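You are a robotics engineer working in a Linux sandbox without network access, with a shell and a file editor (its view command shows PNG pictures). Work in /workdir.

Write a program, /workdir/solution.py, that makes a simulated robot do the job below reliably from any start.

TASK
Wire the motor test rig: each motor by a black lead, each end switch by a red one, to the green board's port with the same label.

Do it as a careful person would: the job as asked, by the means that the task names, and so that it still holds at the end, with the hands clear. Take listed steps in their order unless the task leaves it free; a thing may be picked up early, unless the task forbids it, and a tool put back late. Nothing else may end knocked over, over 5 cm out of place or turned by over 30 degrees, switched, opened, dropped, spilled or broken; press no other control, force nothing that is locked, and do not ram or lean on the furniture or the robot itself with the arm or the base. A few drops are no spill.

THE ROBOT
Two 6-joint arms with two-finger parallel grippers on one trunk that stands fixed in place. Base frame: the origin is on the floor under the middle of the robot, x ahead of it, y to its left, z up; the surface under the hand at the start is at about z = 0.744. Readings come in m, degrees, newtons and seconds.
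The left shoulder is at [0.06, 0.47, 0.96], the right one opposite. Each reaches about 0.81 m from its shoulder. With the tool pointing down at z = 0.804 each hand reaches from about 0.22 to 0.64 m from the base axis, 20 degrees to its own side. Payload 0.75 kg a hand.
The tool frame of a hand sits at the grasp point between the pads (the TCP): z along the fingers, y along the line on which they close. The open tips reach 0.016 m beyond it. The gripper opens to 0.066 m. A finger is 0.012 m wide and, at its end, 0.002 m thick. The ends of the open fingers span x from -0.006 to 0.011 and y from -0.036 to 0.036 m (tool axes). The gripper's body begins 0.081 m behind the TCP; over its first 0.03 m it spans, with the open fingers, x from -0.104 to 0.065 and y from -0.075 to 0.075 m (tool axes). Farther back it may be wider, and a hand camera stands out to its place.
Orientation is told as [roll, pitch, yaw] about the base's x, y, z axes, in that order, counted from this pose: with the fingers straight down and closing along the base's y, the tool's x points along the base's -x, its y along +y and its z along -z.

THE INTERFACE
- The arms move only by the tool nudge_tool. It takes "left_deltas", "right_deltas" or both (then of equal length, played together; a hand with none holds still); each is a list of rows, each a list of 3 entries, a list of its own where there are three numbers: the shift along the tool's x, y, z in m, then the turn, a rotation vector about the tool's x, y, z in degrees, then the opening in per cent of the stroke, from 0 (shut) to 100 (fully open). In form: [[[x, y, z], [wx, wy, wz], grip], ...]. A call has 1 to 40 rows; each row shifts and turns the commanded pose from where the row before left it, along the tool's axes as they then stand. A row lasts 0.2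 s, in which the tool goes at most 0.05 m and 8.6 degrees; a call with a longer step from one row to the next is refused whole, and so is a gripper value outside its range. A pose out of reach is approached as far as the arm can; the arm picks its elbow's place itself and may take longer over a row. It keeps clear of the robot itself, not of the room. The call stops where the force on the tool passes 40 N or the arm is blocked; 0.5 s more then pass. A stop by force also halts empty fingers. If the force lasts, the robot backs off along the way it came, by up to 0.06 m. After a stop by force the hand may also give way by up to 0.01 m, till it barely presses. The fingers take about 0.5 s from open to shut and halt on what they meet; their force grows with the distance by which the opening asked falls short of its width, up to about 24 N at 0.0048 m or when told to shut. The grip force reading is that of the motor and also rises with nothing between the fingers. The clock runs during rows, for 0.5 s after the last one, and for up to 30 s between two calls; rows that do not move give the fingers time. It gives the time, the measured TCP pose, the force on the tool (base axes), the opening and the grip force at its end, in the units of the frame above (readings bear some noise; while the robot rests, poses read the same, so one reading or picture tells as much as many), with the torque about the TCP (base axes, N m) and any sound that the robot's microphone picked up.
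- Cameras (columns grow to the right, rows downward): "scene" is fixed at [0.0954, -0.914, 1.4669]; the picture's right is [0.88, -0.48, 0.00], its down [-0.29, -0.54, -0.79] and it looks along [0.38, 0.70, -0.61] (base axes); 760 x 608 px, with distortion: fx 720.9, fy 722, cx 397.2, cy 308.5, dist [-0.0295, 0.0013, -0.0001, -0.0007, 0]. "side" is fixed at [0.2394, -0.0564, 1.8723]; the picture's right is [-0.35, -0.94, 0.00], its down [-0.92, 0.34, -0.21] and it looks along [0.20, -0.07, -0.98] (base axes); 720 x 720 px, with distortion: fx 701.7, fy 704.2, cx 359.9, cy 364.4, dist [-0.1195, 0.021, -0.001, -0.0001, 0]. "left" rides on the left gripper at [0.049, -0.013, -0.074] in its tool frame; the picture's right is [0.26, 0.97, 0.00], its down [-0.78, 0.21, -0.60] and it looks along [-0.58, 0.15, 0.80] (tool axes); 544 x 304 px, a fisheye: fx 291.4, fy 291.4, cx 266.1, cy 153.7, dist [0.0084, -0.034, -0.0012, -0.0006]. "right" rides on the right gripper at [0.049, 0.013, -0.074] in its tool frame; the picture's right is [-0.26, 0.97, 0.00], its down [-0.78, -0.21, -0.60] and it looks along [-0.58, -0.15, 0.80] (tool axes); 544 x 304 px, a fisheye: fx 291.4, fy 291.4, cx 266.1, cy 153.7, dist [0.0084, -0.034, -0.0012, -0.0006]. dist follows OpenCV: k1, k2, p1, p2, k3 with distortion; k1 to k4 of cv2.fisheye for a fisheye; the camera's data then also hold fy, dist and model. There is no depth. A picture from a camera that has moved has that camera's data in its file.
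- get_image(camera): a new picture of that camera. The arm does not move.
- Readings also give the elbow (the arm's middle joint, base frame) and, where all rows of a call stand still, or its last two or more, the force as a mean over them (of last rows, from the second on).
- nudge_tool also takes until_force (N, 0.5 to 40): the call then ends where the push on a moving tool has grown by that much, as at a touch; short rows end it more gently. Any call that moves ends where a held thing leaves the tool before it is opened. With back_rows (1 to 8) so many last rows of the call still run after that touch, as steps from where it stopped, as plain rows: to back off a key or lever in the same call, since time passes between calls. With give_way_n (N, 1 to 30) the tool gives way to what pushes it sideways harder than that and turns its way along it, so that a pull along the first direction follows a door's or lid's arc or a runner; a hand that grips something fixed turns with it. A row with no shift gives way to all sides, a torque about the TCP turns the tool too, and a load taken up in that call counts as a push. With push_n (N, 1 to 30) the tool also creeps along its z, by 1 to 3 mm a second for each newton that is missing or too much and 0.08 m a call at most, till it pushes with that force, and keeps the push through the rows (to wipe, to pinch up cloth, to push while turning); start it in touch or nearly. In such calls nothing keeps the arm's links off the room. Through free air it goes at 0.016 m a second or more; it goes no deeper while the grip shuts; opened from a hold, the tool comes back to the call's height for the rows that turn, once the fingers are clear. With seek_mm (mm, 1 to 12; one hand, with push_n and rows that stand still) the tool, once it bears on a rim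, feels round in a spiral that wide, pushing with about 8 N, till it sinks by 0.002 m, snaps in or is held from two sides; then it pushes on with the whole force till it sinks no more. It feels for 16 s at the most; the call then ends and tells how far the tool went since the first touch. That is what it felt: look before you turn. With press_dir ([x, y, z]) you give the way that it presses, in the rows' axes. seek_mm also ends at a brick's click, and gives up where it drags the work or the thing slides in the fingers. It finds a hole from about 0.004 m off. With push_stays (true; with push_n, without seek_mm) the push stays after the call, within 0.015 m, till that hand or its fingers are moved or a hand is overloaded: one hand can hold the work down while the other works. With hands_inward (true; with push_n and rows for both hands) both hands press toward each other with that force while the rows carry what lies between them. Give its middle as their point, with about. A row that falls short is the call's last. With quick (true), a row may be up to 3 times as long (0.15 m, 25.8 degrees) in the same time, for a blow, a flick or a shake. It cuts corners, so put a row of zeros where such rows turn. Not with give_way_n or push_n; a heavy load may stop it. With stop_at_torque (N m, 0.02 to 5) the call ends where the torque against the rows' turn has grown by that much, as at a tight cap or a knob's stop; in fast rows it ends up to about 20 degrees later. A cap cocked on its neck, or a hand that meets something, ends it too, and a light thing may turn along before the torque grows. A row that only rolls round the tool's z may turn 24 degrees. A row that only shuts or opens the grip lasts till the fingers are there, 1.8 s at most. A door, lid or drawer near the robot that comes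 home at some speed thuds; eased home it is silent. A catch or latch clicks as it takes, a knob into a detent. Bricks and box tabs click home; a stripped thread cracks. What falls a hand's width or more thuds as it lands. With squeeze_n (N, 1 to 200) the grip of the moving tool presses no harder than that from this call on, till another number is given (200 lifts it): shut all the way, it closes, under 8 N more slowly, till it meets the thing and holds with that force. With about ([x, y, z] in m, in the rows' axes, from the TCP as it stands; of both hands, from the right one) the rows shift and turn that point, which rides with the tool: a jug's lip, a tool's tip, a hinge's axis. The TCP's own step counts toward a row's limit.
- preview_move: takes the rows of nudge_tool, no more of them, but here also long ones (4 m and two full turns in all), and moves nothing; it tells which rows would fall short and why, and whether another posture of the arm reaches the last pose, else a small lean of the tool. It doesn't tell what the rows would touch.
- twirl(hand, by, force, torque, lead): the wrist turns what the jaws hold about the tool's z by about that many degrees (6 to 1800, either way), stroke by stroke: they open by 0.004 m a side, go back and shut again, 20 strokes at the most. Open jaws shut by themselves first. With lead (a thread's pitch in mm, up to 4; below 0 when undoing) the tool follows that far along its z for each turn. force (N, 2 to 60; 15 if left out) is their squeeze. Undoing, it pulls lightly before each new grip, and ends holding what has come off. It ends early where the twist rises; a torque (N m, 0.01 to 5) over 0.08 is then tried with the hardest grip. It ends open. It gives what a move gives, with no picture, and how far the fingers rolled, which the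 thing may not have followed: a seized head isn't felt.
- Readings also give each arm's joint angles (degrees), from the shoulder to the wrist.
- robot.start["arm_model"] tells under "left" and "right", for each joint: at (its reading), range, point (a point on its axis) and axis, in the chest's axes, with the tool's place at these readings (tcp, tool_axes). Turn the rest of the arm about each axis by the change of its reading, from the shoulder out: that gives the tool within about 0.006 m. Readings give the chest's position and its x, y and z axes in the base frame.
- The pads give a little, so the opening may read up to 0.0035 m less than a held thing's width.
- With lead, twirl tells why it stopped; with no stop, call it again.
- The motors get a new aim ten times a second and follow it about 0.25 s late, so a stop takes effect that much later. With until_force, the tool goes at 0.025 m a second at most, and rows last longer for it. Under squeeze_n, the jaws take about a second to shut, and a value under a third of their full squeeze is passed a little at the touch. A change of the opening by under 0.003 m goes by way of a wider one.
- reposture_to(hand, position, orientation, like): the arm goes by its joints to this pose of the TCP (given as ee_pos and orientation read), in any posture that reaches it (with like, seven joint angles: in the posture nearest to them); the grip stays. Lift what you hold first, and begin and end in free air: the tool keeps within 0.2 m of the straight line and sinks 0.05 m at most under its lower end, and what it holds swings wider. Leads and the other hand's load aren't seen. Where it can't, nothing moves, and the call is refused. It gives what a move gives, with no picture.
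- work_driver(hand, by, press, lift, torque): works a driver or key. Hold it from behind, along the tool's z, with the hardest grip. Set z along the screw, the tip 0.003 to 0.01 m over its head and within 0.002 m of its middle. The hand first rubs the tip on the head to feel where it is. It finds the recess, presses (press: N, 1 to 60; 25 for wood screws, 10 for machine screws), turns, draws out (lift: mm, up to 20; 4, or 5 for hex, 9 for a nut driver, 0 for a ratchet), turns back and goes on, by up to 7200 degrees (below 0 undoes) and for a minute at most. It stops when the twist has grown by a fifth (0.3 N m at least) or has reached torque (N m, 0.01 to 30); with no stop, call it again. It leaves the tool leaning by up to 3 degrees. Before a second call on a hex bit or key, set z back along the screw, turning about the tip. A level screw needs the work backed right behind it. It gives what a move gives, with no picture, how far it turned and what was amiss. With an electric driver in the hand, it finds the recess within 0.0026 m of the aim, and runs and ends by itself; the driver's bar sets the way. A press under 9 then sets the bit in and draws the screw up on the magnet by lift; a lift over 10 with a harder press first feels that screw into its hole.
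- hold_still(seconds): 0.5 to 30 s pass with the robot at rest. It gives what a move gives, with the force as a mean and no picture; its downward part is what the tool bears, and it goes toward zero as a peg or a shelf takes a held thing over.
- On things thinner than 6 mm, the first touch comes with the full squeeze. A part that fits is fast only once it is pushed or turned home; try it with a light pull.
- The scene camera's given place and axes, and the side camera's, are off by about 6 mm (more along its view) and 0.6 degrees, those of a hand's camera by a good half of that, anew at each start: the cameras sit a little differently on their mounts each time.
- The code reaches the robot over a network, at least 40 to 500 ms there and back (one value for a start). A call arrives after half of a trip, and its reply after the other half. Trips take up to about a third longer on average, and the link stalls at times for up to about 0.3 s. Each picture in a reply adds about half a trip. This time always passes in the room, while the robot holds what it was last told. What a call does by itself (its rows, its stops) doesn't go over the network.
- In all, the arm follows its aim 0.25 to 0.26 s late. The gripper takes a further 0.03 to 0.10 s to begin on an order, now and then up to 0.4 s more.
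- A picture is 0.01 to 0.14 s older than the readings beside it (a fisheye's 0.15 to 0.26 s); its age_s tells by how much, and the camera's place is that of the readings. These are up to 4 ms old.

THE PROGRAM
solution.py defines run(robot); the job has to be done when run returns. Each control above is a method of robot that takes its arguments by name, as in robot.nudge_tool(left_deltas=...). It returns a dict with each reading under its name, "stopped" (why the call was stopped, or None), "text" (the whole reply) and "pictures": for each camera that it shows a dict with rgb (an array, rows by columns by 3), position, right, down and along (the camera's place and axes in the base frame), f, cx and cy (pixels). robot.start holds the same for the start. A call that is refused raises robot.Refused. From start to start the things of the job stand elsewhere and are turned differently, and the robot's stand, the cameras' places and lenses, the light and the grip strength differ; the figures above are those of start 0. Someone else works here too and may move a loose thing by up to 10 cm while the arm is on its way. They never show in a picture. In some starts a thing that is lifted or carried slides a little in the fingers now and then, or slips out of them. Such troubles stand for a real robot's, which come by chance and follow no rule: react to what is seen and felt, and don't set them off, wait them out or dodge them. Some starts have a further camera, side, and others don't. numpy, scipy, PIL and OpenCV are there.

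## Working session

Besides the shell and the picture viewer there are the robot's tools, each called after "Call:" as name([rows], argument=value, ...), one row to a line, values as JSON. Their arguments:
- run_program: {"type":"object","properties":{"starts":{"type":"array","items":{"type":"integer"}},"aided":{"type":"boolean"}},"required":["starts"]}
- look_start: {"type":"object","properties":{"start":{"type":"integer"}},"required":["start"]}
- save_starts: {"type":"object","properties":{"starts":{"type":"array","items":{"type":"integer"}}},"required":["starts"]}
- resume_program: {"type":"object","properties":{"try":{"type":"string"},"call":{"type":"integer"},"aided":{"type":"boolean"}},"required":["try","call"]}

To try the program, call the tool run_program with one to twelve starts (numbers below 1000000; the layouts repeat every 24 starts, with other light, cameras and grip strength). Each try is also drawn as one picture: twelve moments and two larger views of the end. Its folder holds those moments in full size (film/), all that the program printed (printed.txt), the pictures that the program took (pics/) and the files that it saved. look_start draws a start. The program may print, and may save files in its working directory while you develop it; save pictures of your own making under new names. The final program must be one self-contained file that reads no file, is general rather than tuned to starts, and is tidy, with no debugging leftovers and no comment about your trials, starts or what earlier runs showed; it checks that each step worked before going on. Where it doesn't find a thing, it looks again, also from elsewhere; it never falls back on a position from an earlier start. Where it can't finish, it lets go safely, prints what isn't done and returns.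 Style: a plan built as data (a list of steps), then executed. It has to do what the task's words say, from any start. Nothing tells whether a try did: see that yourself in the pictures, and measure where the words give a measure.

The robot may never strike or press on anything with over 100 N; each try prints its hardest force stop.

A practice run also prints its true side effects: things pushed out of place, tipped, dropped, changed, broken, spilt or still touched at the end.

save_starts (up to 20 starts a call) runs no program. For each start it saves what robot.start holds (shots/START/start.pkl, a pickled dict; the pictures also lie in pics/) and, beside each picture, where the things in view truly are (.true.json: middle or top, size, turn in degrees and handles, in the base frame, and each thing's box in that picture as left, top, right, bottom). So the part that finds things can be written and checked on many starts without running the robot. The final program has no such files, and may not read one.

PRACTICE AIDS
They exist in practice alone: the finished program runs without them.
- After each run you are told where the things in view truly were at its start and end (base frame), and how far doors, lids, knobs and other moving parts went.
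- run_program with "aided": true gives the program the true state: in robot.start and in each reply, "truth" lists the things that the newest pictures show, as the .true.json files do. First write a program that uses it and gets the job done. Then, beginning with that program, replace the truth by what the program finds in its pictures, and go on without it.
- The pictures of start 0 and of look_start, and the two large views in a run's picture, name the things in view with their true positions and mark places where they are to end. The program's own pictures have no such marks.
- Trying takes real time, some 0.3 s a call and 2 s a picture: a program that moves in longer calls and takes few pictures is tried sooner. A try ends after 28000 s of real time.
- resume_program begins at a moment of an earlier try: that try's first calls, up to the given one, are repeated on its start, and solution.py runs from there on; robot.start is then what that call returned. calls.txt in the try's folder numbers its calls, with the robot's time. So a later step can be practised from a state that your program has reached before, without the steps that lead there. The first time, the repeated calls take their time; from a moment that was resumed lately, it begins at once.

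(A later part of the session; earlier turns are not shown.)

```bash
cd /workdir; cat dev.py; cat stats.py; cat build.sh; cat solution.py; cat off.py; cat ed.py; cat lib.py
```

```text
"""dev harness: logs to log.txt, pictures with fits, state pickles for resume"""
import sys,time,pickle,os,traceback,functools
import numpy as np, cv2, core
from core import *
np.set_printoptions(precision=1,suppress=True,linewidth=220)
LOG=None; ST=dict(n=0,last=None,fits=[],depth=0,t=0,truth=None,t0=time.time())
def log(*a):
    global LOG
    if LOG is None: LOG=open('log.txt','w',buffering=1)
    print(*a,file=LOG)
def fmt(x):
    if isinstance(x,Pose): n=x.R[:,2]; return f'P{x.p*1000}b{np.degrees(np.arctan2(n[0],n[2])):.0f}'
    if isinstance(x,Plug):
        n=x.pose.R[:,2]; return f"{'B' if x.wide else 'r'}{'e'*x.shape.on_edge}{CAL[0].rig().inv(x.middle)*1000}h{np.degrees(np.arctan2(n[1],n[0])):.0f}"
    if isinstance(x,Arm): return x.side
    if isinstance(x,(tuple,list)): return '('+','.join(fmt(y) for y in x)+')'
    if isinstance(x,float): return f'{x:.3g}'
    if isinstance(x,np.ndarray): return str(x*1000) if x.size==3 else 'arr'
    if callable(x): return 'price'
    return str(x)
CAL=[None]; LIMIT=[4200]
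class Spy:
    def __init__(s,robot): s.robot=robot; s.start=robot.start; s.Refused=robot.Refused
    def __getattr__(s,name):
        if name.startswith('__'): raise AttributeError(name)
        def f(**k):
            if time.time()-ST['t0']>LIMIT[0] and name!='get_image': raise RuntimeError('watchdog')
            r=getattr(s.robot,name)(**k); ST['n']+=1; ST['truth']=r.get('truth') or ST['truth']; ST['t']=r.get('t',ST['t'])
            if r.get('heard') or r.get('stopped'): log(f"  ! #{ST['n']} {name} heard={r.get('heard')} stopped={str(r.get('stopped')).replace('it sank and bears again, or is held from two sides; the commanded pose is now t','sank').replace('stopped in ','')[:70]}",*[v for a,v in r.items() if 'went since' in a and 'stopped' not in a])
            if name in('nudge_tool','reposture_to'):
                h=k.get('hand') or ('left' if 'left_deltas' in k else 'right')
                log(f"    #{ST['n']}",name[:3],h[0],len(k.get(h+'_deltas',[])),{a:b for a,b in k.items() if a in('push_n','squeeze_n','seek_mm')} or '',r[h+'_ee_pos'],r[h+'_orientation'],'F',r[h+'_wrist_force'],'op',r[h+'_opening'],'q',r[h+'_joint angles'][4:],'t',r['t'])
            return r
        return f
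def flush():
    if ST['last']:
        n,v=ST['last']; cv2.imwrite(f'p{n:03d}.png',v.rgb[...,::-1]); im=cv2.resize(v.rgb,None,fx=2,fy=2,interpolation=cv2.INTER_CUBIC)
        for f in ST['fits']:
            for u,g,sh in zip(f.u,f.good,f.shown):
                if sh: cv2.circle(im,tuple(int(x) for x in np.round((u+.5)*2-.5)),1,(0,255,255) if g else (255,0,255),-1)
        if ST['fits']: cv2.imwrite(f'd{n:03d}.jpg',im[...,::-1])
        pickle.dump(slim(v),open(f'p{n:03d}.pkl','wb'))
    ST['last']=None; ST['fits']=[]
def slim(v): return dict(pose=v.pose,tool=v.tool,f=v.f,c=v.c,k=v.k,fingers=np.packbits(v.fingers),rig=CAL[0].rig(),truth=ST['truth'],n=v.n)
def loadview(d,n):
    s=pickle.load(open(f'{d}/p{n:03d}.pkl','rb')); rgb=cv2.imread(f'{d}/p{n:03d}.png')[...,::-1].copy(); R=s['pose'].R
    v=View(dict(rgb=rgb,right=R[:,0],down=R[:,1],along=R[:,2],position=s['pose'].p,f=s['f'][0],fy=s['f'][1],cx=s['c'][0],cy=s['c'][1],dist=s['k'][:4],model='fisheye'))
    v.tool=s['tool']; v.fingers=np.unpackbits(s['fingers']).reshape(rgb.shape[:2]); v.blocked=np.maximum(v.rim,cv2.dilate(v.fingers,np.ones((5,5)))); v.rigpose=s['rig']; v.truth=s['truth']; v.n=n
    return v
def truth_near(p):
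    c=[t for t in ST['truth'] or [] if 'plug' in t['name']]
    if not c: return ''
    t=min(c,key=lambda t:np.linalg.norm(np.array(t['centre'])-p)); return f"TRUE d{(np.array(t['centre'])-p)*1000} yaw {t['yaw']} tilt {t['tilt']}"
def ortho(S,step=0.001,x0=-0.1,x1=0.34,y0=-0.56,y1=0.56):
    g=plane_grid(x0,x1,y0,y1,0.004,step); P=S.rig(g); im=np.zeros(g.shape,np.float32); best=np.full(g.shape[:2],9.)
    for v in S.views:
        u=v.project(P); d=np.where(v.shows(u),np.linalg.norm(P-v.pose.p,axis=-1),9); m=d<best; im[m]=v.sample(u,v.rgb.astype(np.float32))[m]; best=np.minimum(best,d)
    im=np.ascontiguousarray(im[::-1,::-1].astype(np.uint8))
    def px(Q):
        q=S.rig.inv(Q); return np.round(np.stack([(y1-q[...,1])/step,(x1-q[...,0])/step],-1)).astype(np.int32)
    for k,p in enumerate(S.plugs):
        c=(0,255,255) if p.wide else (255,255,0)
        cv2.line(im,tuple(px(p.middle)),tuple(px(p.pose([0,0,0.02]))),(0,0,255),1); cv2.putText(im,f'{k} {p.score:.2f}',tuple(px(p.middle)+[-20,-12]),0,0.4,c,1)
        for q in p.lead: cv2.circle(im,tuple(px(q)),1,tuple(int(x) for x in np.random.default_rng(min(k,S.plugs.index(p.mate)) if p.mate in S.plugs else k+50).integers(80,255,3)),-1)
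    return im
def hook():
    def wrap(owner,name,after):
        f=getattr(owner,name)
        @functools.wraps(f)
        def g(*a,**k):
            r=f(*a,**k); after(r,*a); return r
        setattr(owner,name,g)
    def looked(v,arm,*a):
        flush(); v.n=ST['n']; ST['last']=(ST['n'],v)
        log(f"    #{ST['n']} look {arm.side[0]}",v.rig and f'{v.rig.count} {v.rig.share:.2f} s{v.rig.strain:.0f} {v.rig.moved[:3]*1000}','pinch',CAL[0].rig().inv(v.tool(PINCH))*1000)
    wrap(Arm,'look',looked)
    def inhand(f,v,shape,guess,*a):
        ST['fits'].append(f); h=v.tool.inv@f.pose; log(f"   held#{v.n} b{np.degrees(np.arctan2(h.R[0,2],h.R[2,2])):.0f} pinch{h.inv(PINCH)[::2]*1000} sc {f.score:.2f}",'EDGE'*shape.on_edge,f"(guess b{np.degrees(np.arctan2(guess.R[0,2],guess.R[2,2])):.0f} {guess.inv(PINCH)[::2]*1000})")
    wrap(core,'plug_in_hand',inhand)
    def atrest(f,v,shape,guess,*a):
        ST['fits'].append(f); log(f'   rest#{v.n} {fmt(Plug(f.pose,f.model))} tilt{f.pose.R[2,1:]*57.3} moved{(f.pose.p-guess.p)*1000} sc {f.score:.2f}')
    wrap(core,'plug_at_rest',atrest)
    def surveyed(S,job,port):
        log(f"   survey s{ST['n']:03d} views {len(S.views)} plugs {len(S.plugs)} mated {sum(p.mate is not None for p in S.plugs)} wall {S.wall:.3f} minscore {min([p.score for p in S.plugs],default=0):.2f} norig {sum(v.rig is None for v in S.views)}",[(p.tether,fmt(p)) for p in S.plugs if p.tether is not None]); cv2.imwrite(f"s{ST['n']:03d}.jpg",ortho(S)[...,::-1])
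        pickle.dump(dict(views=[v.n for v in S.views],plugs=[(p.pose,p.wide) for p in S.plugs]),open(f"s{ST['n']:03d}.pkl",'wb'))
    wrap(Job,'survey',surveyed)
    def settled(r,arm,goal,*a):
        log('     err',(arm.pose(PINCH)-goal(PINCH))*1000,'goal',CAL[0].rig().inv(goal(PINCH))*1000)
    wrap(Arm,'settle',settled)
    wrap(core,'break_in',lambda r,v,lead,c: log(f'   break#{v.n} at{CAL[0].rig().inv(c)[:2]*1000} from{CAL[0].rig().inv(lead[0])[:2]*1000} {r:.2f}'))
    wrap(core,'slot_lightness',lambda r,v,rig,port: r is not None and r<0.75 and log(f'   slot#{v.n} {port} {r:.2f}'))
    ml=core.match_labels
    def labels(views,rig):
        r=ml(views,rig); log('   hues',len(views),np.array([np.degrees(np.angle(label_hue(views,rig,l))) for l in LABELS]),r)
        return r or (len(views)>3 and [(10,5),(11,4),(6,0),(7,2),(8,1),(9,3)])
    core.match_labels=labels
    for name in 'advance choose next_move pick grip pivot plug_in set_down read_labels check_ports draw_out'.split():
        def make(name,f):
            def g(self,*a):
                if name=='advance':
                    pickle.dump({k:v for k,v in self.__dict__.items() if k not in('robot','arms')}|dict(arms={s:{k:v for k,v in x.__dict__.items() if k!='robot'} for s,x in self.arms.items()}),open(f"st{ST['n']:03d}.pkl",'wb'))
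                if name not in('choose','next_move','grip'): log(f"> #{ST['n']} {name}{fmt(a[:1] if name=='plug_in' else a)}",f"t={ST['t']:.0f} real={time.time()-ST['t0']:.0f} filled={sorted(self.filled)}" if name=='advance' else '')
                try: r=f(self,*a)
                except Trouble as e: log(f"< #{ST['n']} {name} TROUBLE {e}"); raise
                if r is not None: log(f"< {name} {fmt(r)}")
                if name=='grip': h=self.hold; log('   grasp',h.arm.side,f'swing{swing_of(h.pose):.0f} tw{a[3]} roll{np.degrees(h.taken.R[2,1]):.0f}','op',h.arm.opening)
                if name=='check_ports': log('   filled',sorted(self.filled))
                if name=='read_labels': log('   links',self.links)
                return r
            return g
        if hasattr(Job,name): setattr(Job,name,make(name,getattr(Job,name)))
def start(robot,state=None):
    hook(); r=Spy(robot)
    if state:
        r.start=robot.hold_still(seconds=0.5); ST['n']=int(state[-7:-4])+1
    job=Job(r)
    if state:
        d=pickle.load(open(state,'rb'))
        for s,x in d.pop('arms').items(): job.arms[s].__dict__.update(x)
        job.__dict__.update(d)
    CAL[0]=job.calibration
    return job
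def finish(job):
    flush()
    for c in ('scene','side'):
        try: cv2.imwrite(f'end_{c}.jpg',job.robot.get_image(camera=c)['pictures'][c]['rgb'][...,::-1])
        except Exception: pass
    print('filled',len(job.filled),f"t={ST['t']:.0f} real={time.time()-ST['t0']:.0f} cpu={time.process_time():.0f}")
def play(robot,state=None,goes=26):
    import threading; t=threading.Timer(LIMIT[0]+200,lambda: os._exit(3)); t.daemon=True; t.start()
    job=start(robot,state); job.goes_left=goes; core.print=log
    try:
        if not state: job.execute(PREPARATION)
        job.wanted=[]; job.execute(wiring_plan(job.links))
    except Exception: log(traceback.format_exc()); print(traceback.format_exc()[-300:])
    finish(job)
import re,sys,glob
for d in sys.argv[1:]:
  for f in sorted(glob.glob(f'runs/{d}*/log.txt')):
    L=open(f).read().split('\n'); print('==',f)
    cur=''
    for l in L:
        if l.startswith('> ') and 'pick(' in l:
            if cur: print(cur)
            m=re.search(r'#(\d+) pick\((\w+)\[(.*)\]h(-?\d+),(\d+)',l); v=[float(x) for x in m[3].split()]
            cur=f'#{m[1]} {m[2]}{v[0]:.0f},{v[1]:.0f} h{m[4]}>{m[5]}'
        elif l.startswith('   grasp'): cur+=' '+l.split()[1][0].upper()+l.split()[2][1]
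        elif l.startswith('   held#'):
            m=re.search(r'b(-?\d+) pinch\[(.*?)\] sc (\S+)',l); v=[float(x) for x in m[2].split()]; cur+=f' {m[1]}/{-v[1]:.0f}/{m[3][2:]}'
        elif l.startswith('< pivot_pose'): cur+=' P'+l.split(',')[1][:-1]
        elif 'plug_in(' in l: cur+=' IN'
        elif 'set_down(' in l: cur+=' DOWN'
        elif l.startswith('  !'):
            m=re.search(r'#(\d+) \S+ heard=(.*) stopped=(.*)',l); w=re.search(r'\[(.*)\]',m[3])
            cur+=' '+(m[2].upper()+'#'+m[1] if m[2] not in('None','snap') else 'snap' if m[2]=='snap' else 'MISS' if w else 'STOP:'+m[3][:40])+(str([round(float(x)*1000) for x in w[1].split(',')]).replace(' ','') if w else '')
        elif 'TROUBLE' in l and ('advance' in l): cur+=' !'+l.split('TROUBLE')[1]
    print(cur)
cd /workdir; cat parts/p*.py > core.py; python3 -m pyflakes core.py 2>/dev/null | head; cd /tmp; python3 -c "import runpy; runpy.run_path('/workdir/solution.py')['run']" && echo ok
import sys; sys.path.insert(0,"/workdir")
import dev
def run(robot): dev.play(robot)
"""offline restore of a job + survey from a run dir"""
import sys,pickle,glob,numpy as np
sys.path.insert(0,'/workdir')
import dev,core
from core import *
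class Dummy: pass
def restore(d,sn):
    st=max(f for f in glob.glob(d+'/st[0-9]*.pkl') if int(f.split('/st')[-1][:-4])<=sn) if True else None
    st=sorted((int(f.split('/st')[-1][:-4]),f) for f in glob.glob(d+'/st[0-9]*.pkl') if int(f.split('/st')[-1][:-4])<=sn)[-1][1]
    D=pickle.load(open(st,'rb')); job=Job.__new__(Job); job.arms={}
    for s,x in D.pop('arms').items():
        a=Arm.__new__(Arm); a.__dict__.update(x); job.arms[s]=a
    job.__dict__.update(D); dev.CAL[0]=job.calibration
    views=[dev.loadview(d,n) for n in pickle.load(open(f'{d}/s{sn:03d}.pkl','rb'))['views']]
    return job,views
def survey(job,views):
    tethers={o:-job.towards(o) for o in job.filled if job.partner[o] not in job.filled}
    S=Survey(views,job.rig,job.wall,job.filled)
    for w in (False,True): S.pair(w,{o:v for o,v in tethers.items() if WIDE[o]==w},job.bystanders)
    job.room=Room(job.rig,job.wall,job.filled,job.arches,S.plugs)
    return S
def sub(f,*pairs):
    f='/workdir/'+f; s=open(f).read()
    for a,b in zip(pairs[::2],pairs[1::2]):
        assert s.count(a)==1,(f,a,s.count(a)); s=s.replace(a,b)
    open(f,'w').write(s)
def cut(f,start,end,new):
    f='/workdir/'+f; s=open(f).read(); assert s.count(start)==1,(start,s.count(start)); i=s.index(start); j=s.index(end,i+1) if end else len(s)
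    open(f,'w').write(s[:i]+new+s[j:])
import pickle, json, numpy as np, cv2
def load(s): return pickle.load(open(f'/workdir/shots/{s}/start.pkl','rb'))
def save(n,rgb): cv2.imwrite(f'/workdir/v/{n}.png',rgb[...,::-1])
import glob,os
def mosaic(files,name,cols=2,scale=1.8,label=True):
    ims=[]
    for f in files:
        im=cv2.imread(f) if isinstance(f,str) else f[...,::-1].copy()
        im=cv2.resize(im,None,fx=scale,fy=scale,interpolation=cv2.INTER_CUBIC if scale>1 else cv2.INTER_AREA)
        if label and isinstance(f,str): cv2.putText(im,os.path.basename(f)[:-4],(4,16),0,0.55,(0,255,255),1)
        ims.append(im)
    H=max(i.shape[0] for i in ims);W=max(i.shape[1] for i in ims)
    ims=[np.pad(i,((0,H-i.shape[0]),(0,W-i.shape[1]),(0,0))) for i in ims]
    while len(ims)%cols: ims.append(np.zeros_like(ims[0]))
    cv2.imwrite(f'/workdir/v/{name}.png',np.vstack([np.hstack(ims[i:i+cols]) for i in range(0,len(ims),cols)]))
from scipy.spatial.transform import Rotation as Rot
R0=np.diag([-1.,1,-1])
def ori(rpy): return Rot.from_euler('xyz',rpy,degrees=True).as_matrix()@R0
def loadpic(f):
    d=json.load(open(f[:-4]+'.json')); d['rgb']=cv2.imread(f)[...,::-1].copy(); return d
def camR(c): return np.array([c['right'],c['down'],c['along']],float).T
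def proj(c,P):
    q=(np.asarray(P,float)-np.array(c['position']))@camR(c); k=c['dist']
    if c['model']=='fisheye':
        r=np.hypot(q[...,0],q[...,1])+1e-12; t=np.arctan2(r,q[...,2]); td=t*(1+k[0]*t**2+k[1]*t**4+k[2]*t**6+k[3]*t**8)
        x,y=q[...,0]/r*td,q[...,1]/r*td
    else:
        a,b=q[...,0]/q[...,2],q[...,1]/q[...,2]; r2=a*a+b*b; s=1+k[0]*r2+k[1]*r2**2+k[4]*r2**3
        x=a*s+2*k[2]*a*b+k[3]*(r2+2*a*a); y=b*s+k[2]*(r2+2*b*b)+2*k[3]*a*b
    return np.stack([c['f']*x+c['cx'],c['fy']*y+c['cy']],-1)
def warp(c,P):
    uv=proj(c,P).astype(np.float32); return cv2.remap(c['rgb'],uv[...,0],uv[...,1],cv2.INTER_CUBIC)
```

```bash
cd /workdir; cat parts/p1_base.py parts/p2_models.py
```

```text
import collections
import contextlib
import functools
import itertools
import math

import cv2
import numpy as np
from scipy.spatial.transform import Rotation

UP = np.array([0.0, 0.0, 1.0])
TABLE_Z = 0.74

def unit(v):
    v = np.asarray(v, float)
    return v / (np.sqrt((v * v).sum(-1, keepdims=True)) + 1e-12)

def cross(a, b):
    a, b = np.asarray(a, float), np.asarray(b, float)
    return a[..., [1, 2, 0]] * b[..., [2, 0, 1]] - a[..., [2, 0, 1]] * b[..., [1, 2, 0]]

def turn(vector):
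    return Rotation.from_rotvec(vector).as_matrix()

def about(axis, degrees):
    c, s = math.cos(math.radians(degrees)), math.sin(math.radians(degrees))
    R, i, j = np.eye(3), (axis + 1) % 3, (axis + 2) % 3
    R[i, i], R[i, j], R[j, i], R[j, j] = c, -s, s, c
    return R

def rotvec(R):
    return Rotation.from_matrix(R).as_rotvec()

def wrapped(degrees):
    return (degrees + 180) % 360 - 180

def bearing(v):
    return math.degrees(math.atan2(v[1], v[0]))

def angle(a, b):
    return float(np.degrees(np.arccos(np.clip(unit(a) @ unit(b), -1, 1))))

class Pose:
    """A rigid frame: rotation R and origin p."""
    def __init__(self, R=np.eye(3), p=(0, 0, 0)):
        self.R, self.p = np.array(R, float), np.array(p, float)
    def __matmul__(self, other):
        return Pose(self.R @ other.R, self(other.p))
    def __call__(self, points):
        return np.asarray(points) @ self.R.T + self.p
    @property
    def inv(self):
        return Pose(self.R.T, -self.p @ self.R)
    def shifted(self, shift):
        return Pose(self.R, self.p + shift)
    def turned(self, R, centre):
        return Pose(R @ self.R, R @ (self.p - centre) + centre)

DOWN = np.diag([-1.0, 1.0, -1.0])
def tool(yaw=0.0, lean=0.0):
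    """Tool axes; lean > 0 lowers the hand camera's side."""
    return about(2, yaw) @ about(1, -lean) @ DOWN

# ---------------------------------------------------------------- pictures
class View:
    def __init__(self, picture):
        self.rgb = picture["rgb"]
        self.img = cv2.GaussianBlur(self.rgb.astype(np.float32), (0, 0), 0.7)
        u, _, v = np.linalg.svd(np.column_stack([picture["right"], picture["down"], picture["along"]]))
        self.pose = Pose(u @ v, picture["position"])
        self.f = np.array([picture["f"], picture.get("fy", picture["f"])])
        self.c = np.array([picture["cx"], picture["cy"]])
        self.k = np.r_[picture.get("dist", []), np.zeros(5)]
        self.fisheye = picture.get("model") == "fisheye"
        self.size = np.array(self.rgb.shape[1::-1])
        self.rim = np.pad(np.zeros(self.size[::-1] - 6, np.float32), 3, constant_values=1)
        if self.fisheye:
            rows, columns = np.indices(self.rim.shape)
            self.rim[np.hypot(columns - self.c[0], rows - self.c[1]) > 1.02 * self.f[0]] = 1
        self.blocked = self.rim

    def project(self, points):
        q, k = (np.asarray(points) - self.pose.p) @ self.pose.R, self.k
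        r = np.hypot(q[..., 0], q[..., 1]) + 1e-12
        t = np.arctan2(r, q[..., 2])
        if self.fisheye:
            s = np.minimum(t, 1.15) ** 2
            xy = q[..., :2] * (t * (1 + s * (k[0] + s * (k[1] + s * (k[2] + s * k[3])))) / r)[..., None]
        else:
            xy = q[..., :2] * (np.tan(np.minimum(t, 1.0)) / r)[..., None]
            a, b = xy[..., 0], xy[..., 1]
            s = a * a + b * b
            xy = xy * (1 + s * (k[0] + s * (k[1] + s * k[4])))[..., None] + np.stack(
                [2 * k[2] * a * b + k[3] * (s + 2 * a * a), k[2] * (s + 2 * b * b) + 2 * k[3] * a * b], -1)
        return xy * self.f + self.c

    def rays(self, uv):
        xy, k = (np.asarray(uv, float) - self.c) / self.f, self.k
        seen = np.linalg.norm(xy, axis=-1) + 1e-12
        t = seen
        for _ in range(10):
            s = t * t
            t = seen / (1 + s * (k[0] + s * (k[1] + (s * (k[2] + s * k[3]) if self.fisheye else 0))))
        t = t if self.fisheye else np.arctan(t)
        return np.concatenate([xy * (np.sin(t) / seen)[..., None], np.cos(t)[..., None]], -1) @ self.pose.R.T

    def on_plane(self, uv, z):
        d = self.rays(uv)
        return self.pose.p + d * ((z - self.pose.p[2]) / np.minimum(d[..., 2], -1e-3))[..., None]

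    def sample(self, uv, image=None):
        image = self.img if image is None else image
        m = np.asarray(uv, np.float32)
        out = cv2.remap(image, m.reshape(m.shape[0], -1, 2), None, cv2.INTER_LINEAR, borderMode=cv2.BORDER_REPLICATE)
        return out.reshape(m.shape[:-1] + image.shape[2:])

    def shows(self, uv):
        return self.sample(uv, self.blocked) < 0.01


def across(view, points, tangents, outward):
    """The pixels of edge points and their outward normals in the picture."""
    u = view.project(points)
    t = view.project(points + 1e-4 * tangents) - u
    n = unit(np.stack([-t[:, 1], t[:, 0]], 1))
    return u, n * np.where(np.sum(n * (view.project(points + 1e-4 * outward) - u), 1) < 0, -1, 1)[:, None]


def find_edges(view, points, tangents, outward, colours, reach):
    """Seeks each model edge across its direction; gives pixel, normal, offset, shown and found."""
    u, n = across(view, points, tangents, outward)
    s = np.arange(-reach - 1.5, reach + 1.51, 0.5)
    profile = view.sample(u[:, None] + s[None, :, None] * n[:, None])
    step, s = profile[:, :-2] - profile[:, 2:], s[1:-1]
    g = np.where(colours.any(1)[:, None], np.einsum("nsc,nc->ns", step, colours), np.linalg.norm(step, axis=2))
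    peak = (g[:, 1:-1] >= g[:, :-2]) & (g[:, 1:-1] > g[:, 2:]) & (g[:, 1:-1] > 4)
    score = np.where(peak, np.maximum(g[:, 1:-1], 0) ** 0.4 * np.exp(-0.5 * (s[1:-1] / reach) ** 2), 0)
    i, j = np.arange(len(u)), score.argmax(1) + 1
    a, b, c = g[i, j - 1], g[i, j], g[i, j + 1]
    offset = s[j] + 0.25 * (a - c) / np.minimum(a - 2 * b + c, -1e-6)
    shown = view.shows(u)
    found = shown & peak.any(1)
    return u, n, np.where(found, offset, 0), shown, found


def spread(metres, degrees, axes=np.eye(3)):
    """The covariance of a pose: shifts along and turns about the given axes."""
    both = np.kron(np.eye(2), axes)
    return both @ np.diag(np.r_[np.ones(3) * metres, np.ones(3) * np.radians(degrees)] ** 2) @ both.T


class Fit:
    """A model's pose fitted to the edges in some pictures, with a prior about the first guess."""
    def __init__(self, views, model, pose, covariance, reaches, centre=None, moved=np.zeros(6)):
        centre, prior = pose.p if centre is None else centre, np.linalg.inv(covariance)
        pose, centre = pose.turned(turn(moved[3:]), centre).shifted(moved[:3]), centre + moved[:3]
        for reach in reaches:
            u, J, offset, shown, found = map(np.concatenate, zip(*[self.measure(view, model, pose, centre, reach) for view in views]))
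            step = np.zeros(6)
            for scale in reach * np.array([1, 0.7, 0.5, 0.4, 0.4]):
                w = found / (1 + ((offset - J @ step) / scale) ** 2) ** 2 / max(reach / 2, 1) ** 2
                H = J.T @ (J * w[:, None]) + prior
                step = np.linalg.solve(H, J.T @ (w * offset) - prior @ moved)
            pose = pose.turned(turn(step[3:]), centre).shifted(step[:3])
            centre, moved = centre + step[:3], moved + step
        self.model, self.pose, self.moved, self.u, self.shown = model, pose, moved, u, shown
        self.good = found & (np.abs(offset - J @ step) < 0.8)
        self.count = int(self.good.sum())
        self.share = self.count / max(shown.sum(), 1)
        self.covariance = np.linalg.inv(H)
        self.strain = float(moved @ prior @ moved)
        self.score = float(np.mean([edge_scores(view, model, pose, np.zeros((1, 3))) for view in views]))

    @staticmethod
    def measure(view, model, pose, centre, reach):
        E = model(pose.inv(view.pose.p))
        P = pose(E[:, :3])
        u, n, offset, shown, found = find_edges(view, P, E[:, 3:6] @ pose.R.T, E[:, 6:9] @ pose.R.T, E[:, 9:12], reach)
        G = np.stack([np.sum((view.project(P + 1e-5 * e) - u) * n, 1) / 1e-5 for e in np.eye(3)], 1)
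        return u, np.hstack([G, cross(P - centre, G)]), offset, shown, found


def edge_scores(view, model, pose, shifts):
    """How well the model's edges show in the picture, for each shift of its pose (0 to 1)."""
    E = model(pose.inv(view.pose.p))
    P = pose(E[:, :3])
    _, n = across(view, P, E[:, 3:6] @ pose.R.T, E[:, 6:9] @ pose.R.T)
    u = view.project(P + shifts[:, None])
    step = view.sample(u - 1.2 * n) - view.sample(u + 1.2 * n)
    g = np.where(E[:, 9:12].any(1), np.einsum("snc,nc->sn", step, E[:, 9:12]), np.linalg.norm(step, axis=2))
    return np.where(view.shows(u), np.maximum(g, 0) / (np.abs(g) + 18), 0.3).mean(1)


def edge(a, b, outward, colour, count, inset=0.05):
    a, b = np.asarray(a, float), np.asarray(b, float)
    E, s = np.empty((count, 12)), inset + (1 - 2 * inset) * (np.arange(count) + 0.5) / count
    E[:, :3], E[:, 3:6], E[:, 6:9], E[:, 9:] = a + s[:, None] * (b - a), unit(b - a), outward, colour
    return E

# ---------------------------------------------------------------- the rig
COLOURS = dict(wood=(190, 150, 90), board=(35, 90, 45), white=(215, 210, 195), red=(180, 50, 40), green=(60, 145, 65),
               blue=(55, 90, 155), yellow=(200, 150, 40), table=(115, 125, 130), dark=(40, 40, 40), grey=(120, 120, 115))
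PLANK_Z, BOARD_Z = 0.009, 0.0168
BOARD_PORTS = [(-0.030, y, 0.0276) for y in (0.06, 0.02, -0.02, -0.06)] + [(0.0411, y, 0.0276) for y in (0.05, -0.05)]
PART_PORTS = [(-0.0191, y, 0.0618) for y in (0.285, 0.215, -0.215, -0.285)] + [(-0.025, y, 0.0258) for y in (0.142, -0.142)]
PORTS = np.array(BOARD_PORTS + PART_PORTS)
WIDE = np.array([1, 1, 1, 1, 0, 0] * 2, bool)
LABELS = np.array([(-0.053, y, BOARD_Z, 0.018, 0.030) for _, y, _ in BOARD_PORTS[:4]]
                  + [(0.0192, y, BOARD_Z, 0.018, 0.056) for _, y, _ in BOARD_PORTS[4:]]
                  + [(-0.057, y, PLANK_Z, 0.018, 0.04 if abs(y) > 0.2 else 0.06) for _, y, _ in PART_PORTS])
LABEL_COLOURS = "red green blue yellow red green red blue green yellow green red".split()
# Boxes standing on the table: middle x, middle y, top z, size x, size y.
SOLIDS = np.array([(0, 0, PLANK_Z, 0.159, 0.659), (0, 0, BOARD_Z, 0.135, 0.19)]
                  + [(*p, 0.019, 0.022 if wide else 0.019) for p, wide in zip(PORTS, WIDE)]
                  + [(-0.007, y, 0.025, 0.015, 0.015) for _, y, _ in BOARD_PORTS[:4]]
                  + [box for _, y, _ in PART_PORTS[:4] for box in ((-0.009, y, 0.051, 0.044, 0.043), (0.014, y, 0.056, 0.004, 0.05), (0.027, y, 0.038, 0.024, 0.015))]
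                  + [(0.009, y, 0.019, 0.02, 0.022) for _, y, _ in PART_PORTS[4:]])

def outline(x, y, z, a, b, inside, outside, counts):
    colour = unit(np.subtract(COLOURS[inside], COLOURS[outside]))
    corners = [np.array([x + i * a / 2, y + j * b / 2, z]) for i, j in ((1, 1), (-1, 1), (-1, -1), (1, -1))]
    return np.vstack([edge(corners[i], corners[(i + 1) % 4], out, colour, counts[i % 2])
                      for i, out in enumerate(((0, 1, 0), (-1, 0, 0), (0, -1, 0), (1, 0, 0)))])

def rig_edges():
    parts = [outline(0, 0, PLANK_Z, 0.1588, 0.6586, "wood", "table", (16, 70)), outline(0, 0, BOARD_Z, 0.135, 0.1898, "board", "wood", (16, 24))]
    for i, (port, wide) in enumerate(zip(PORTS, WIDE)):
        parts.append(outline(*port, 0.019, 0.022 if wide else 0.019, "white", "grey", (5, 6)))
        parts.append(outline(*port, 0.0065, 0.0137 if wide else 0.0096, "dark", "white", (2, 4)))
        parts.append(outline(*LABELS[i], LABEL_COLOURS[i], "board" if i < 6 else "wood", (4, 8)))
    parts += [outline(-0.013, y, 0.011, 0.055, 0.038, "red", "wood", (10, 5)) for _, y, _ in PART_PORTS[4:]]
    return np.vstack(parts)

RIG_EDGES = rig_edges()

def unhidden(points, eye, solids=SOLIDS):
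    half = np.column_stack([solids[:, 3:] / 2 - 5e-4, solids[:, 2] - 5e-4])
    middle = np.column_stack([solids[:, :2], np.zeros(len(solids))])
    d = (eye - points)[:, None] + 1e-12
    a, b = (middle - half - points[:, None]) / d, (middle + half - points[:, None]) / d
    return ~(np.maximum(a, b).min(-1) > np.maximum(np.minimum(a, b).max(-1), 0)).any(1)

def rig_heights():
    heights = np.zeros((200, 700))
    for x, y, z, a, b in SOLIDS[np.argsort(SOLIDS[:, 2])] * 1000:
        heights[round(x - a / 2) + 100:round(x + a / 2) + 100, round(y - b / 2) + 350:round(y + b / 2) + 350] = z / 1000
    return heights

HEIGHTS = rig_heights()

def floor_height(points):
    """The height of the rig, or 0 for the table, under points in the rig's frame."""
    return HEIGHTS[np.clip(points[..., 0] * 1000 + 100, 0, 199).astype(int), np.clip(points[..., 1] * 1000 + 350, 0, 699).astype(int)]

def rig_model(eye):
    return RIG_EDGES[unhidden(RIG_EDGES[:, :3], eye)]

# ---------------------------------------------------------------- plugs
THICK, BODY, NOSE = 0.011, 0.0197, 0.0073
LEAD_RADIUS, ROUND = 0.0018, 0.001
WARM, DARKER = unit([1.0, 0.6, 0.25]), -unit([0.2, 1.0, 1.0])

class PlugShape:
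    """A plug as it lies, flat or on its edge: origin at the shoulder, x up, y across, z along the nose.

    Wide plugs belong to the black leads. Called with an eye's place, it gives the edges seen from there."""
    def __init__(self, wide, on_edge):
        self.wide, self.on_edge = wide, on_edge
        sizes = np.array([(THICK, 0.017), (0.005, 0.012)] if wide else [(THICK, 0.013), (0.005, 0.0082)])
        (self.thick, self.width), self.nose_size = sizes[:, ::-1] if on_edge else sizes
        signs = np.array([(a, b, c) for a in (-1, 1) for b in (-1, 1) for c in (-1, 1)])
        self.half, self.middle = np.array([self.thick, self.width, BODY]) / 2, np.array([0, 0, -BODY / 2])
        self.body = signs * (self.half - ROUND) + self.middle
        self.nose = np.vstack([np.column_stack([signs[::2, :2] * (self.nose_size / 2 - inset), np.full(4, z)])
                               for inset, z in ((0, 0), (0, NOSE - 0.0015), (0.001, NOSE))])
        self.points = np.vstack([self.body, self.nose])
        self.top = np.array([(self.thick / 2, y, z) for y in np.linspace(-0.4, 0.4, 4) * self.width for z in np.linspace(-0.018, -0.002, 5)])

    def __call__(self, eye):
        distance = np.linalg.norm(eye)
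        step = 0.08 if distance > 0.2 else 0.025
        return self.edges(*unit(np.round(eye / distance / step)) * math.exp(round(math.log(distance) / (4 * step)) * 4 * step))

    @functools.cache
    def edges(self, *eye):
        eye = np.array(eye)
        ahead = unit(-eye)
        side = unit(cross(ahead, [0.3, 0.5, 0.8]))
        basis = np.column_stack([side, cross(ahead, side)]) * np.linalg.norm(eye)
        flat = lambda P: (P - eye) @ basis / ((P - eye) @ ahead)[..., None]
        body, nose = [V[cv2.convexHull((1000 * flat(V)).astype(np.float32), returnPoints=False)[:, 0]] for V in (self.body, self.nose)]

        def beyond(part, E):
            rim = flat(part)
            normal = unit((np.roll(rim, -1, 0) - rim)[:, ::-1] * [1, -1])
            normal *= np.sign(np.sum(normal * (rim - rim.mean(0)), 1))[:, None]
            return E[np.sum((flat(E[:, :3])[:, None] - rim) * normal, 2).max(1) > 0.0004 + ROUND]

        out = []
        for own, other in ((body, nose), (nose, body)):
            lengths = np.linalg.norm(flat(own) - flat(np.roll(own, -1, 0)), axis=1)
            for a, b, length in zip(own, np.roll(own, -1, 0), lengths):
                if length > 0.0013:
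                    outward = unit(cross(b - a, a - eye))
                    outward *= np.sign(outward @ (a - own.mean(0)))
                    colour, rim = WARM * (max(a[2], b[2]) > -BODY / 2), outward * ROUND * (own is body)
                    E = edge(a + rim, b + rim, outward, colour, int(length / 0.0012), 0.0)
                    out.append(beyond(other, E) if own is nose or eye[2] > 0 else E)
        facing = np.sign(eye - self.middle) * (np.abs(eye - self.middle) - self.half > 0.14 * np.linalg.norm(eye))
        for i, j, k in ((0, 1, 2), (0, 2, 1), (1, 2, 0)):
            if facing[i] and facing[j]:
                along = np.eye(3)[k] * self.half[k]
                corner = self.middle + (self.half - 0.3 * ROUND) * facing * (1 - np.eye(3)[k])
                out.append(edge(corner - along, corner + along, np.eye(3)[i], np.zeros(3), int(self.half[k] / 0.0007), 0.08))
        root, near = np.array([0, 0, -BODY]), unit(eye * [1, 1, 0])
        for s in (1, -1):
            side = s * cross(near, UP)
            E = edge(root + side * LEAD_RADIUS, root + side * LEAD_RADIUS - 0.005 * UP, side, DARKER, 5)
            out.append(E if eye[2] < -BODY else beyond(body, E))
        if eye[2] < -BODY:
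            out.append(edge(*(root + LEAD_RADIUS * (0.95 * near + s * 0.5 * side) for s in (1, -1)), near, DARKER, 8))
        return np.vstack(out)

SHAPES = {(wide, on_edge): PlugShape(wide, on_edge) for wide in (True, False) for on_edge in (False, True)}


def lying(heading):
    """Axes of a plug that lies flat with its nose along the heading (radians)."""
    nose = np.array([np.cos(heading), np.sin(heading), 0])
    return np.column_stack([UP, cross(nose, UP), nose])


def seek_plug(view, shape, guesses, shifts, covariance, reaches):
    """The best fit of a plug, begun from the most promising of these poses, each at its best shift."""
    found = []
    for pose in guesses:
        scores = edge_scores(view, shape, pose, shifts)
        found.append((scores.max(), pose.shifted(shifts[scores.argmax()])))
    fits = [Fit([view], shape, pose, covariance, reaches, pose([0, 0, -0.01])) for _, pose in sorted(found, key=lambda f: -f[0])[:3]]
    return max(fits, key=lambda fit: fit.score)


def plug_in_hand(view, shape, guess, slide, swing):
    """Seeks the held plug round a guess in the tool's frame, slid and swung by up to so much."""
    view.blocked = view.rim
    steps = np.arange(-slide, slide + 1e-4, 0.0006)
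    shifts = np.array([(x, 0, z) for x in steps for z in steps]) @ view.tool.R.T
    guesses = [view.tool @ guess.turned(about(1, a), PINCH) for a in np.arange(-swing, swing + 1, 4)]
    return seek_plug(view, shape, guesses, shifts, spread([0.001, 0.0004, 0.001], [1.5, 4, 1.5], view.tool.R), (3, 2, 2))


def plug_at_rest(view, shape, guess, within):
    """Seeks a lying plug round a guess: as it was thought to lie, else rolled over or tilted."""
    shifts, middle = plane_grid(-within, within, -within, within, 0, 0.0009).reshape(-1, 3), guess([0, 0, -0.01])
    other, fits = SHAPES[shape.wide, not shape.on_edge], []
    for model, doubt in ((shape, 0), (other, 0.03)):
        guesses = [guess.turned(about(2, a), middle).shifted((model.thick - shape.thick) / 2 * UP) for a in np.arange(-1, 1.1, 0.5) * within * 1300]
        fits.append((seek_plug(view, model, guesses, shifts, spread([0.0015, 0.002, 0.002], [6, 5, 5], guess.R), (6, 4, 3, 2, 2)), doubt))
        if fits[0][0].score > 0.8:
            break
    if max(fit.score for fit, _ in fits) < 0.65:
        guesses = [guess.turned(guess.R @ about(1, a) @ about(2, b) @ guess.R.T, middle).shifted(0.00015 * max(abs(a), abs(b)) * UP)
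                   for a in (-35, -18, 0, 18, 35) for b in (-25, 0, 25)]
        fits += [(seek_plug(view, model, guesses, shifts, spread(0.003, 10), (8, 6, 4, 3, 2, 2)), 0.04) for model in (shape, other)]
    return max(fits, key=lambda entry: entry[0].score - entry[1])[0]
```

```bash
cd /workdir; cat parts/p3_arm.py parts/p4_find.py
```

```text
# ---------------------------------------------------------------- arms
SIDES = ("left", "right")
SHOULDERS = {"left": np.array([0.06, 0.47, 0.96]), "right": np.array([0.06, -0.47, 0.96])}
UPPER, FORE, HAND = 0.3059, 0.3, 0.2
FLANGE = np.array([[0, 0, 1.0], [0, 1, 0], [-1, 0, 0]])
PINCH = np.array([0.004, 0.0, 0.016])
STROKE = 0.066

def joints_of(side, pose):
    w = pose.p - HAND * pose.R[:, 2] - SHOULDERS[side]
    d, azimuth = np.linalg.norm(w), np.degrees(np.arctan2(w[1], w[0]))
    rise = np.degrees(np.arcsin(w[2] / d))
    upper = rise + np.degrees(np.arccos(np.clip((UPPER ** 2 + d * d - FORE ** 2) / (2 * UPPER * d), -1, 1)))
    fore = rise - np.degrees(np.arccos(np.clip((FORE ** 2 + d * d - UPPER ** 2) / (2 * FORE * d), -1, 1)))
    M = (about(2, azimuth) @ about(1, -fore)).T @ pose.R @ FLANGE.T
    wrist = np.degrees([np.arctan2(M[1, 0], -M[2, 0]), np.arccos(np.clip(M[0, 0], -1, 1)), np.arctan2(M[0, 1], M[0, 2])])
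    return np.r_[azimuth, -upper, upper - fore, wrist]

def pose_of(side, q):
    A = about(2, q[0]) @ about(1, q[1])
    B = A @ about(1, q[2])
    R = B @ about(0, q[3]) @ about(1, q[4]) @ about(0, q[5]) @ FLANGE
    return Pose(R, SHOULDERS[side] + UPPER * A[:, 0] + FORE * B[:, 0] + HAND * R[:, 2])

def stretch(side, pose):
    return float(np.linalg.norm(pose.p - HAND * pose.R[:, 2] - SHOULDERS[side]))

def yaw_of(side, pose):
    """The hand's yaw, counted along the way that the wrist's range lets it turn from 0."""
    q = joints_of(side, pose)
    rough = q[0] - q[5] - q[3] * math.cos(math.radians(q[4]))
    return rough + wrapped(math.degrees(math.atan2(-pose.R[0, 1], pose.R[1, 1])) - rough)

def within_reach(side, pose, twist=75):
    """Whether the arm takes this pose with its wrist bent and its forearm twisted by no more than so much."""
    if not 0.15 < stretch(side, pose) < 0.594:
        return False
    q = joints_of(side, pose)
    return abs(q[3]) < twist and 12 < q[4] < 120 and abs(q[5]) < 166

def finger_edges(opening):
    y, dark = opening / 2, -unit([1, 1, 1])
    one = np.vstack([edge((-0.0006, y, 0.016), (-0.0188, y + 0.005, -0.034), (0, -1, 0), dark, 25, 0.02),
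                     edge((-0.0006, y, 0.016), (0.0089, y, 0.016), (0, -1, 0), dark, 8),
                     edge((0.0089, y + 0.0033, 0.016), (0.0169, y + 0.0204, -0.024), (0.7, 0.7, 0), dark, 25, 0.02)])
    return np.vstack([one, one * ([1, -1, 1] * 3 + [1, 1, 1])])

FINGER_PARTS = [np.array(part) / 1000 for part in (
    [(-0.6, 0, 16), (8.9, 0, 16), (8.9, 3.3, 16), (-0.6, 3.3, 16), (-24, 6.5, -48), (22, 6.5, -48), (22, 30, -48), (-24, 30, -48)],
    [(x, y, z) for x, z in ((22, -40), (29, -46), (30, -56), (10, -62)) for y in (5, 33)],
    [(x, y, z) for x in (-30, 20) for y in (7, 45) for z in (-55, -62)])]


class Calibration:
    """A Kalman filter over the rig's place and the errors of both arms, fed by pictures of the rig.

    Each arm has six joint offsets, a tilt and a shift of its base, and a turn of its hand."""
    ARM = np.r_[0.7, 0.8, 0.8, 2.2, 2.2, 2.5, 0.7, 0.7, 0.002, 0.002, 0.002, 0.3, 0.3, 0.3]
    SLOTS = {"left": slice(3, 17), "right": slice(17, 31)}

    def __init__(self, x, y, yaw):
        self.scale = np.r_[0.012, 0.012, 1.0, self.ARM, self.ARM]
        self.x, self.P = np.r_[x, y, yaw, np.zeros(28)], np.diag(self.scale ** 2)

    def rig(self, x=None):
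        x = self.x if x is None else x
        return Pose(about(2, x[2]), (x[0], x[1], TABLE_Z))

    def errors(self, side, x):
        e = x[self.SLOTS[side]]
        base = Pose().turned(about(0, e[6]) @ about(1, e[7]), SHOULDERS[side]).shifted(e[8:11])
        return base, e[:6], Pose().turned(turn(np.radians(e[11:])), PINCH)

    def true(self, side, read, x=None):
        base, offsets, hand = self.errors(side, self.x if x is None else x)
        return base @ pose_of(side, joints_of(side, read) + offsets) @ hand

    def joints(self, side, true):
        base, offsets, hand = self.errors(side, self.x)
        return joints_of(side, base.inv @ true @ hand.inv) - offsets

    def observe(self, side, read, view, learn=True):
        """Fits the rig in a hand's picture; gives the fit, or None where the rig isn't made out."""
        rig, centre, J = self.rig(), view.tool(PINCH), np.zeros((6, len(self.x)))
        for i in np.r_[0:3, self.SLOTS[side]]:
            x = self.x + 0.01 * self.scale[i] * np.eye(len(self.x))[i]
            change = view.tool @ self.true(side, read, x).inv @ self.rig(x) @ rig.inv
            J[:, i] = np.r_[change(centre) - centre, rotvec(change.R)] / (0.01 * self.scale[i])
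        S = J @ self.P @ J.T + spread(0.0008, 0.25)
        unsure = np.sqrt(np.trace(S[:3, :3])) > 0.005
        guesses = [np.zeros(6)] + (list(np.random.default_rng(0).normal(size=(12, 6)) @ np.linalg.cholesky(S).T) if unsure else [])
        best = None
        for guess in guesses:
            fit = Fit([view], rig_model, rig, S, (20, 14, 10, 8, 5, 3, 2, 2) if unsure else (8, 6, 4, 3, 2, 2), centre, guess)
            best = fit if best is None or fit.count > best.count else best
            if best.share > 0.85:
                break
        if best.share < 0.55 or best.count < (150 if unsure else 25) or best.strain > 60:
            return None
        if learn:
            gain = self.P @ J.T @ np.linalg.inv(S)
            self.x, self.P = self.x + gain @ best.moved, self.P - gain @ (S - best.covariance) @ gain.T
        return best


class Arm:
    """One arm with its camera. Poses are true ones; only aim and read are in the motors' terms."""
    SLACK = np.array([[0.25, -0.35, -0.1, 0.05, 0.15, 0.15], [-0.2, -1.1, -0.7, -0.3, -0.15, -0.15]])

    def __init__(self, robot, side, calibration):
        self.robot, self.side, self.calibration, self.heard = robot, side, calibration, ""
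        self.note(robot.start)
        self.aim, self.adrift, self.grip, self.slack = self.read, True, 100.0, self.SLACK.copy()
        s = 1 if side == "right" else -1
        u, _, v = np.linalg.svd(np.array([[-0.2553 * s, -0.777, -0.5755], [0.9669, -0.205 * s, -0.152 * s], [0, -0.595, 0.8036]]))
        self.told_mount = self.mount = Pose(u @ v, (0.049, 0.013 * s, -0.074))

    def note(self, reply):
        self.reply, self.heard = reply, self.heard + str(reply.get("heard") or "")
        R = Rotation.from_euler("xyz", reply[self.side + "_orientation"], degrees=True).as_matrix() @ DOWN
        self.read = Pose(R, reply[self.side + "_ee_pos"])
        self.opening, self.force = reply[self.side + "_opening"], np.array(reply[self.side + "_wrist_force"])

    @property
    def pose(self):
        return self.calibration.true(self.side, self.read)

    @property
    def goal(self):
        return self.calibration.true(self.side, self.aim)

    def look(self, learn=True):
        """A picture, placed by the rig where that shows."""
        view = View(self.robot.get_image(camera=self.side)["pictures"][self.side])
        self.read = view.pose @ self.told_mount.inv
        view.pose, view.fingers = self.mount, np.zeros(view.blocked.shape, np.uint8)
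        for s in (1, -1):
            for part in FINGER_PARTS:
                P = (part + [0, self.opening / 2, 0]) * [1, s, 1]
                P = np.vstack([(P[:, None] * k + P * (1 - k)).reshape(-1, 3) for k in (0.25, 0.5)])
                cv2.fillConvexPoly(view.fingers, cv2.convexHull(np.round(view.project(P)).astype(np.int32)), 1)
        view.blocked = np.maximum(view.rim, cv2.dilate(view.fingers, np.ones((5, 5))))
        view.tool = self.pose
        view.pose = view.tool @ self.mount
        view.rig = self.calibration.observe(self.side, self.read, view, learn)
        if view.rig:
            view.tool = self.calibration.rig() @ view.rig.pose.inv @ view.tool
            view.pose = view.tool @ self.mount
        return view

    def find_mount(self, picture):
        """Finds the camera's place on the hand from the open fingers."""
        view, edges = View(picture), finger_edges(self.opening)
        view.pose = self.told_mount
        fit = Fit([view], lambda eye: edges, Pose(), spread(0.003, 0.25), (20, 20, 14, 10, 8, 5, 3, 2, 2), view.pose.p)
        if fit.share > 0.75:
            self.mount = fit.pose.inv @ view.pose
        return fit

    def send(self, rows, **options):
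        for i in range(0, len(rows), 40):
            self.note(self.robot.nudge_tool(**{self.side + "_deltas": rows[i:i + 40]}, **options))
            if self.reply["stopped"]:
                self.aim, self.adrift = self.read, True
                return False
        if "push_n" in options:
            self.aim, self.adrift = self.read, True
        return True

    def anchor(self):
        """After a push or a stop the motors' aim is unknown: sets it anew, in free air."""
        if self.adrift:
            aim = pose_of(self.side, joints_of(self.side, self.read) + self.SLACK.mean(0))
            self.note(self.robot.reposture_to(
                hand=self.side, position=aim.p.tolist(), like=self.reply[self.side + "_joint angles"],
                orientation=Rotation.from_matrix(aim.R @ DOWN).as_euler("xyz", degrees=True).tolist()))
            self.aim, self.adrift = aim, False

    def between(self, a, b, count):
        """Poses from a to b along a straight line, the wrist rolling within its range."""
        shares = np.arange(1, count + 1) / count
        poses = [Pose(a.R @ turn(s * rotvec(a.R.T @ b.R)), a.p + s * (b.p - a.p)) for s in shares]
        first, last = joints_of(self.side, a)[5], joints_of(self.side, b)[5]
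        if abs(last - first) > 60:
            swing = unit(cross(a.R[:, 2], b.R[:, 2])) * np.radians(angle(a.R[:, 2], b.R[:, 2]))
            for i, s in enumerate(shares):
                pose = Pose(turn(s * swing) @ a.R, poses[i].p)
                poses[i] = Pose(pose.R @ about(2, first + s * (last - first) - joints_of(self.side, pose)[5]), pose.p)
        return poses

    def rows(self, aims, step, sweep):
        rows = []
        for aim in aims:
            count = max(1, int(np.ceil(np.linalg.norm(aim.p - self.aim.p) / step)))
            while True:
                poses = [self.aim] + self.between(self.aim, aim, count)
                steps = [a.inv @ b for a, b in zip(poses, poses[1:])]
                widest = max(np.degrees(np.linalg.norm(rotvec(s.R))) for s in steps)
                if widest <= sweep or count > 120:
                    break
                count = max(count + 1, int(count * widest / sweep))
            rows += [[s.p.tolist(), np.degrees(rotvec(s.R)).tolist(), self.grip] for s in steps]
            self.aim = aim
        return rows

    def resting(self, count):
        return [[[0, 0, 0], [0, 0, 0], self.grip]] * count

    def drive(self, aims, step=0.04, sweep=8.0, rest=0, gap=None, **options):
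        if gap is not None:
            self.grip = float(np.clip(100 * gap / STROKE, 0, 100))
        return self.send(self.rows(aims, step, sweep) + self.resting(rest), **options)

    def go(self, *goals, **options):
        lead = self.SLACK.mean(0)
        return self.drive([pose_of(self.side, self.calibration.joints(self.side, goal) + lead) for goal in goals], **options)

    def shift(self, *shifts, **options):
        """Moves the aim by these steps in the base's axes."""
        return self.drive([self.aim.shifted(s) for s in np.cumsum(shifts, 0)], **options)

    def settle(self, goal, within=0.0015, tries=4, point=PINCH, step=0.012):
        """Brings the hand to the goal, aiming each joint past it by its friction."""
        want = self.calibration.joints(self.side, goal)
        for _ in range(tries):
            now = joints_of(self.side, self.read)
            way = np.where(np.abs(want - now) > 0.09, np.sign(want - now), 0)
            lead = np.where(way == 0, self.slack.mean(0), np.where(way > 0, *self.slack))
            aim = np.where(way == 0, now, want) + lead
            taut = self.rows([pose_of(self.side, now + lead)], 0.02, 6)
            if not self.send(taut + self.rows([pose_of(self.side, aim)], step, 4) + self.resting(1)):
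                return False
            reached = joints_of(self.side, self.read)
            stuck = (reached - now) * way < 0.05
            for row, sign in enumerate((1, -1)):
                self.slack[row] += (way == sign) * np.where(stuck, 0.25 * sign, 0.7 * (aim - reached - self.slack[row]))
            self.slack = np.clip(self.slack, self.SLACK - [[0.5], [1.2]], self.SLACK + [[1.0], [0.5]])
            if np.all(np.abs(self.pose(point) - goal(point)) < within):
                break
        return True
# ---------------------------------------------------------------- finding things
def plane_grid(x0, x1, y0, y1, z, step):
    x, y = np.meshgrid(np.arange(x0, x1, step), np.arange(y0, y1, step), indexing="ij")
    return np.stack([x, y, np.full_like(x, z)], -1)


def locate_rig(views):
    """Seeks a wooden plank with a green middle on the table; gives x, y, yaw and a score."""
    step, half = 0.004, np.array([0.2, 0.4])
    grid = plane_grid(-0.05, 0.9, -1.1, 1.1, TABLE_Z + 0.012, step)
    maps, weight = np.zeros(grid.shape[:2] + (2,), np.float32), np.ones(grid.shape[:2], np.float32)
    for view in views:
        u = view.project(grid)
        r, g, b = np.moveaxis(view.sample(u), -1, 0)
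        total = r + g + b + 10
        wood = np.clip(((r - b) / total - 0.13) / 0.05, -1, 1)
        green = np.clip(((g - np.maximum(r, b)) / total - 0.05) / 0.04, -1, 1)
        seen = view.shows(u) & ((total > 170) | (green > 0.5))
        maps += np.stack([wood, green], -1) * seen[..., None]
        weight += seen
    maps /= weight[..., None]
    best = (0, 0, 0, -1)
    for yaw in np.arange(-30, 30.1, 1.5):
        x, y, _ = np.moveaxis(np.abs(plane_grid(-half[0], half[0], -half[1], half[1], 0, step) @ about(2, yaw)), -1, 0)
        within = lambda a, b: ((x < a) & (y < b)).astype(np.float32)
        board, plank = within(0.067, 0.095), within(0.08, 0.33)
        template = np.stack([2 * plank - within(0.11, 0.36) - 2 * board, 2 * board - within(0.09, 0.125)], -1)
        scores = cv2.matchTemplate(maps, template, cv2.TM_CCORR) / np.abs(template).sum()
        i, j = np.unravel_index(scores.argmax(), scores.shape)
        if scores[i, j] > best[3]:
            best = (*(grid[i, j, :2] + half), yaw, scores[i, j])
    return best


def label_hue(views, rig, label):
    """The hue of a label, as a point on the unit circle."""
    x, y, z, a, b = label
    points, total = plane_grid(x - 0.35 * a, x + 0.35 * a, y - 0.42 * b, y + 0.42 * b, z, 0.001).reshape(-1, 3), 0
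    for view in views:
        u = view.project(rig(points))
        colours = view.sample(u)[view.shows(u) & unhidden(points + 0.001 * UP, rig.inv(view.pose.p))]
        total += np.sum(colours @ np.exp(2j * np.pi * np.arange(3) / 3))
    return total / (abs(total) + 1e-9)


def match_labels(views, rig):
    """The pairs of a part's port and the board's port whose labels agree; None where they aren't made out."""
    hues, links = np.array([label_hue(views, rig, label) for label in LABELS]), []
    for wide in (False, True):
        ports = np.flatnonzero(WIDE == wide).tolist()
        board, parts = ports[:len(ports) // 2], ports[len(ports) // 2:]
        order = min(itertools.permutations(board), key=lambda order: np.abs(hues[parts] - hues[list(order)]).sum())
        links += zip(parts, order)
    return links if all(abs(hues[a]) > 0.5 and abs(hues[a] - hues[b]) < 0.4 for a, b in links) else None



def slot_lightness(view, rig, port):
    """How light a port's slot looks beside its rim, about 1 with a plug in it; None where the view doesn't tell."""
    half = 0.0057 if WIDE[port] else 0.0037
    slot = rig(PORTS[port] + plane_grid(-0.002, 0.0021, -half, half, 0, 0.001).reshape(-1, 3))
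    rim = rig(PORTS[port] + [(x, y, 0) for x in (-0.0065, 0.0065) for y in np.linspace(-0.006, 0.006, 7)])
    if angle(view.pose.p - slot[0], UP) > 39 or not view.shows(view.project(np.vstack([slot, rim]))).all():
        return None
    slot, rim = (np.percentile(view.sample(view.project(points)).min(-1), (25, 75)) for points in (slot, rim))
    return slot[1] / rim[1] if rim[0] > 0.7 * rim[1] or slot[1] > 0.8 * rim[1] else None
```

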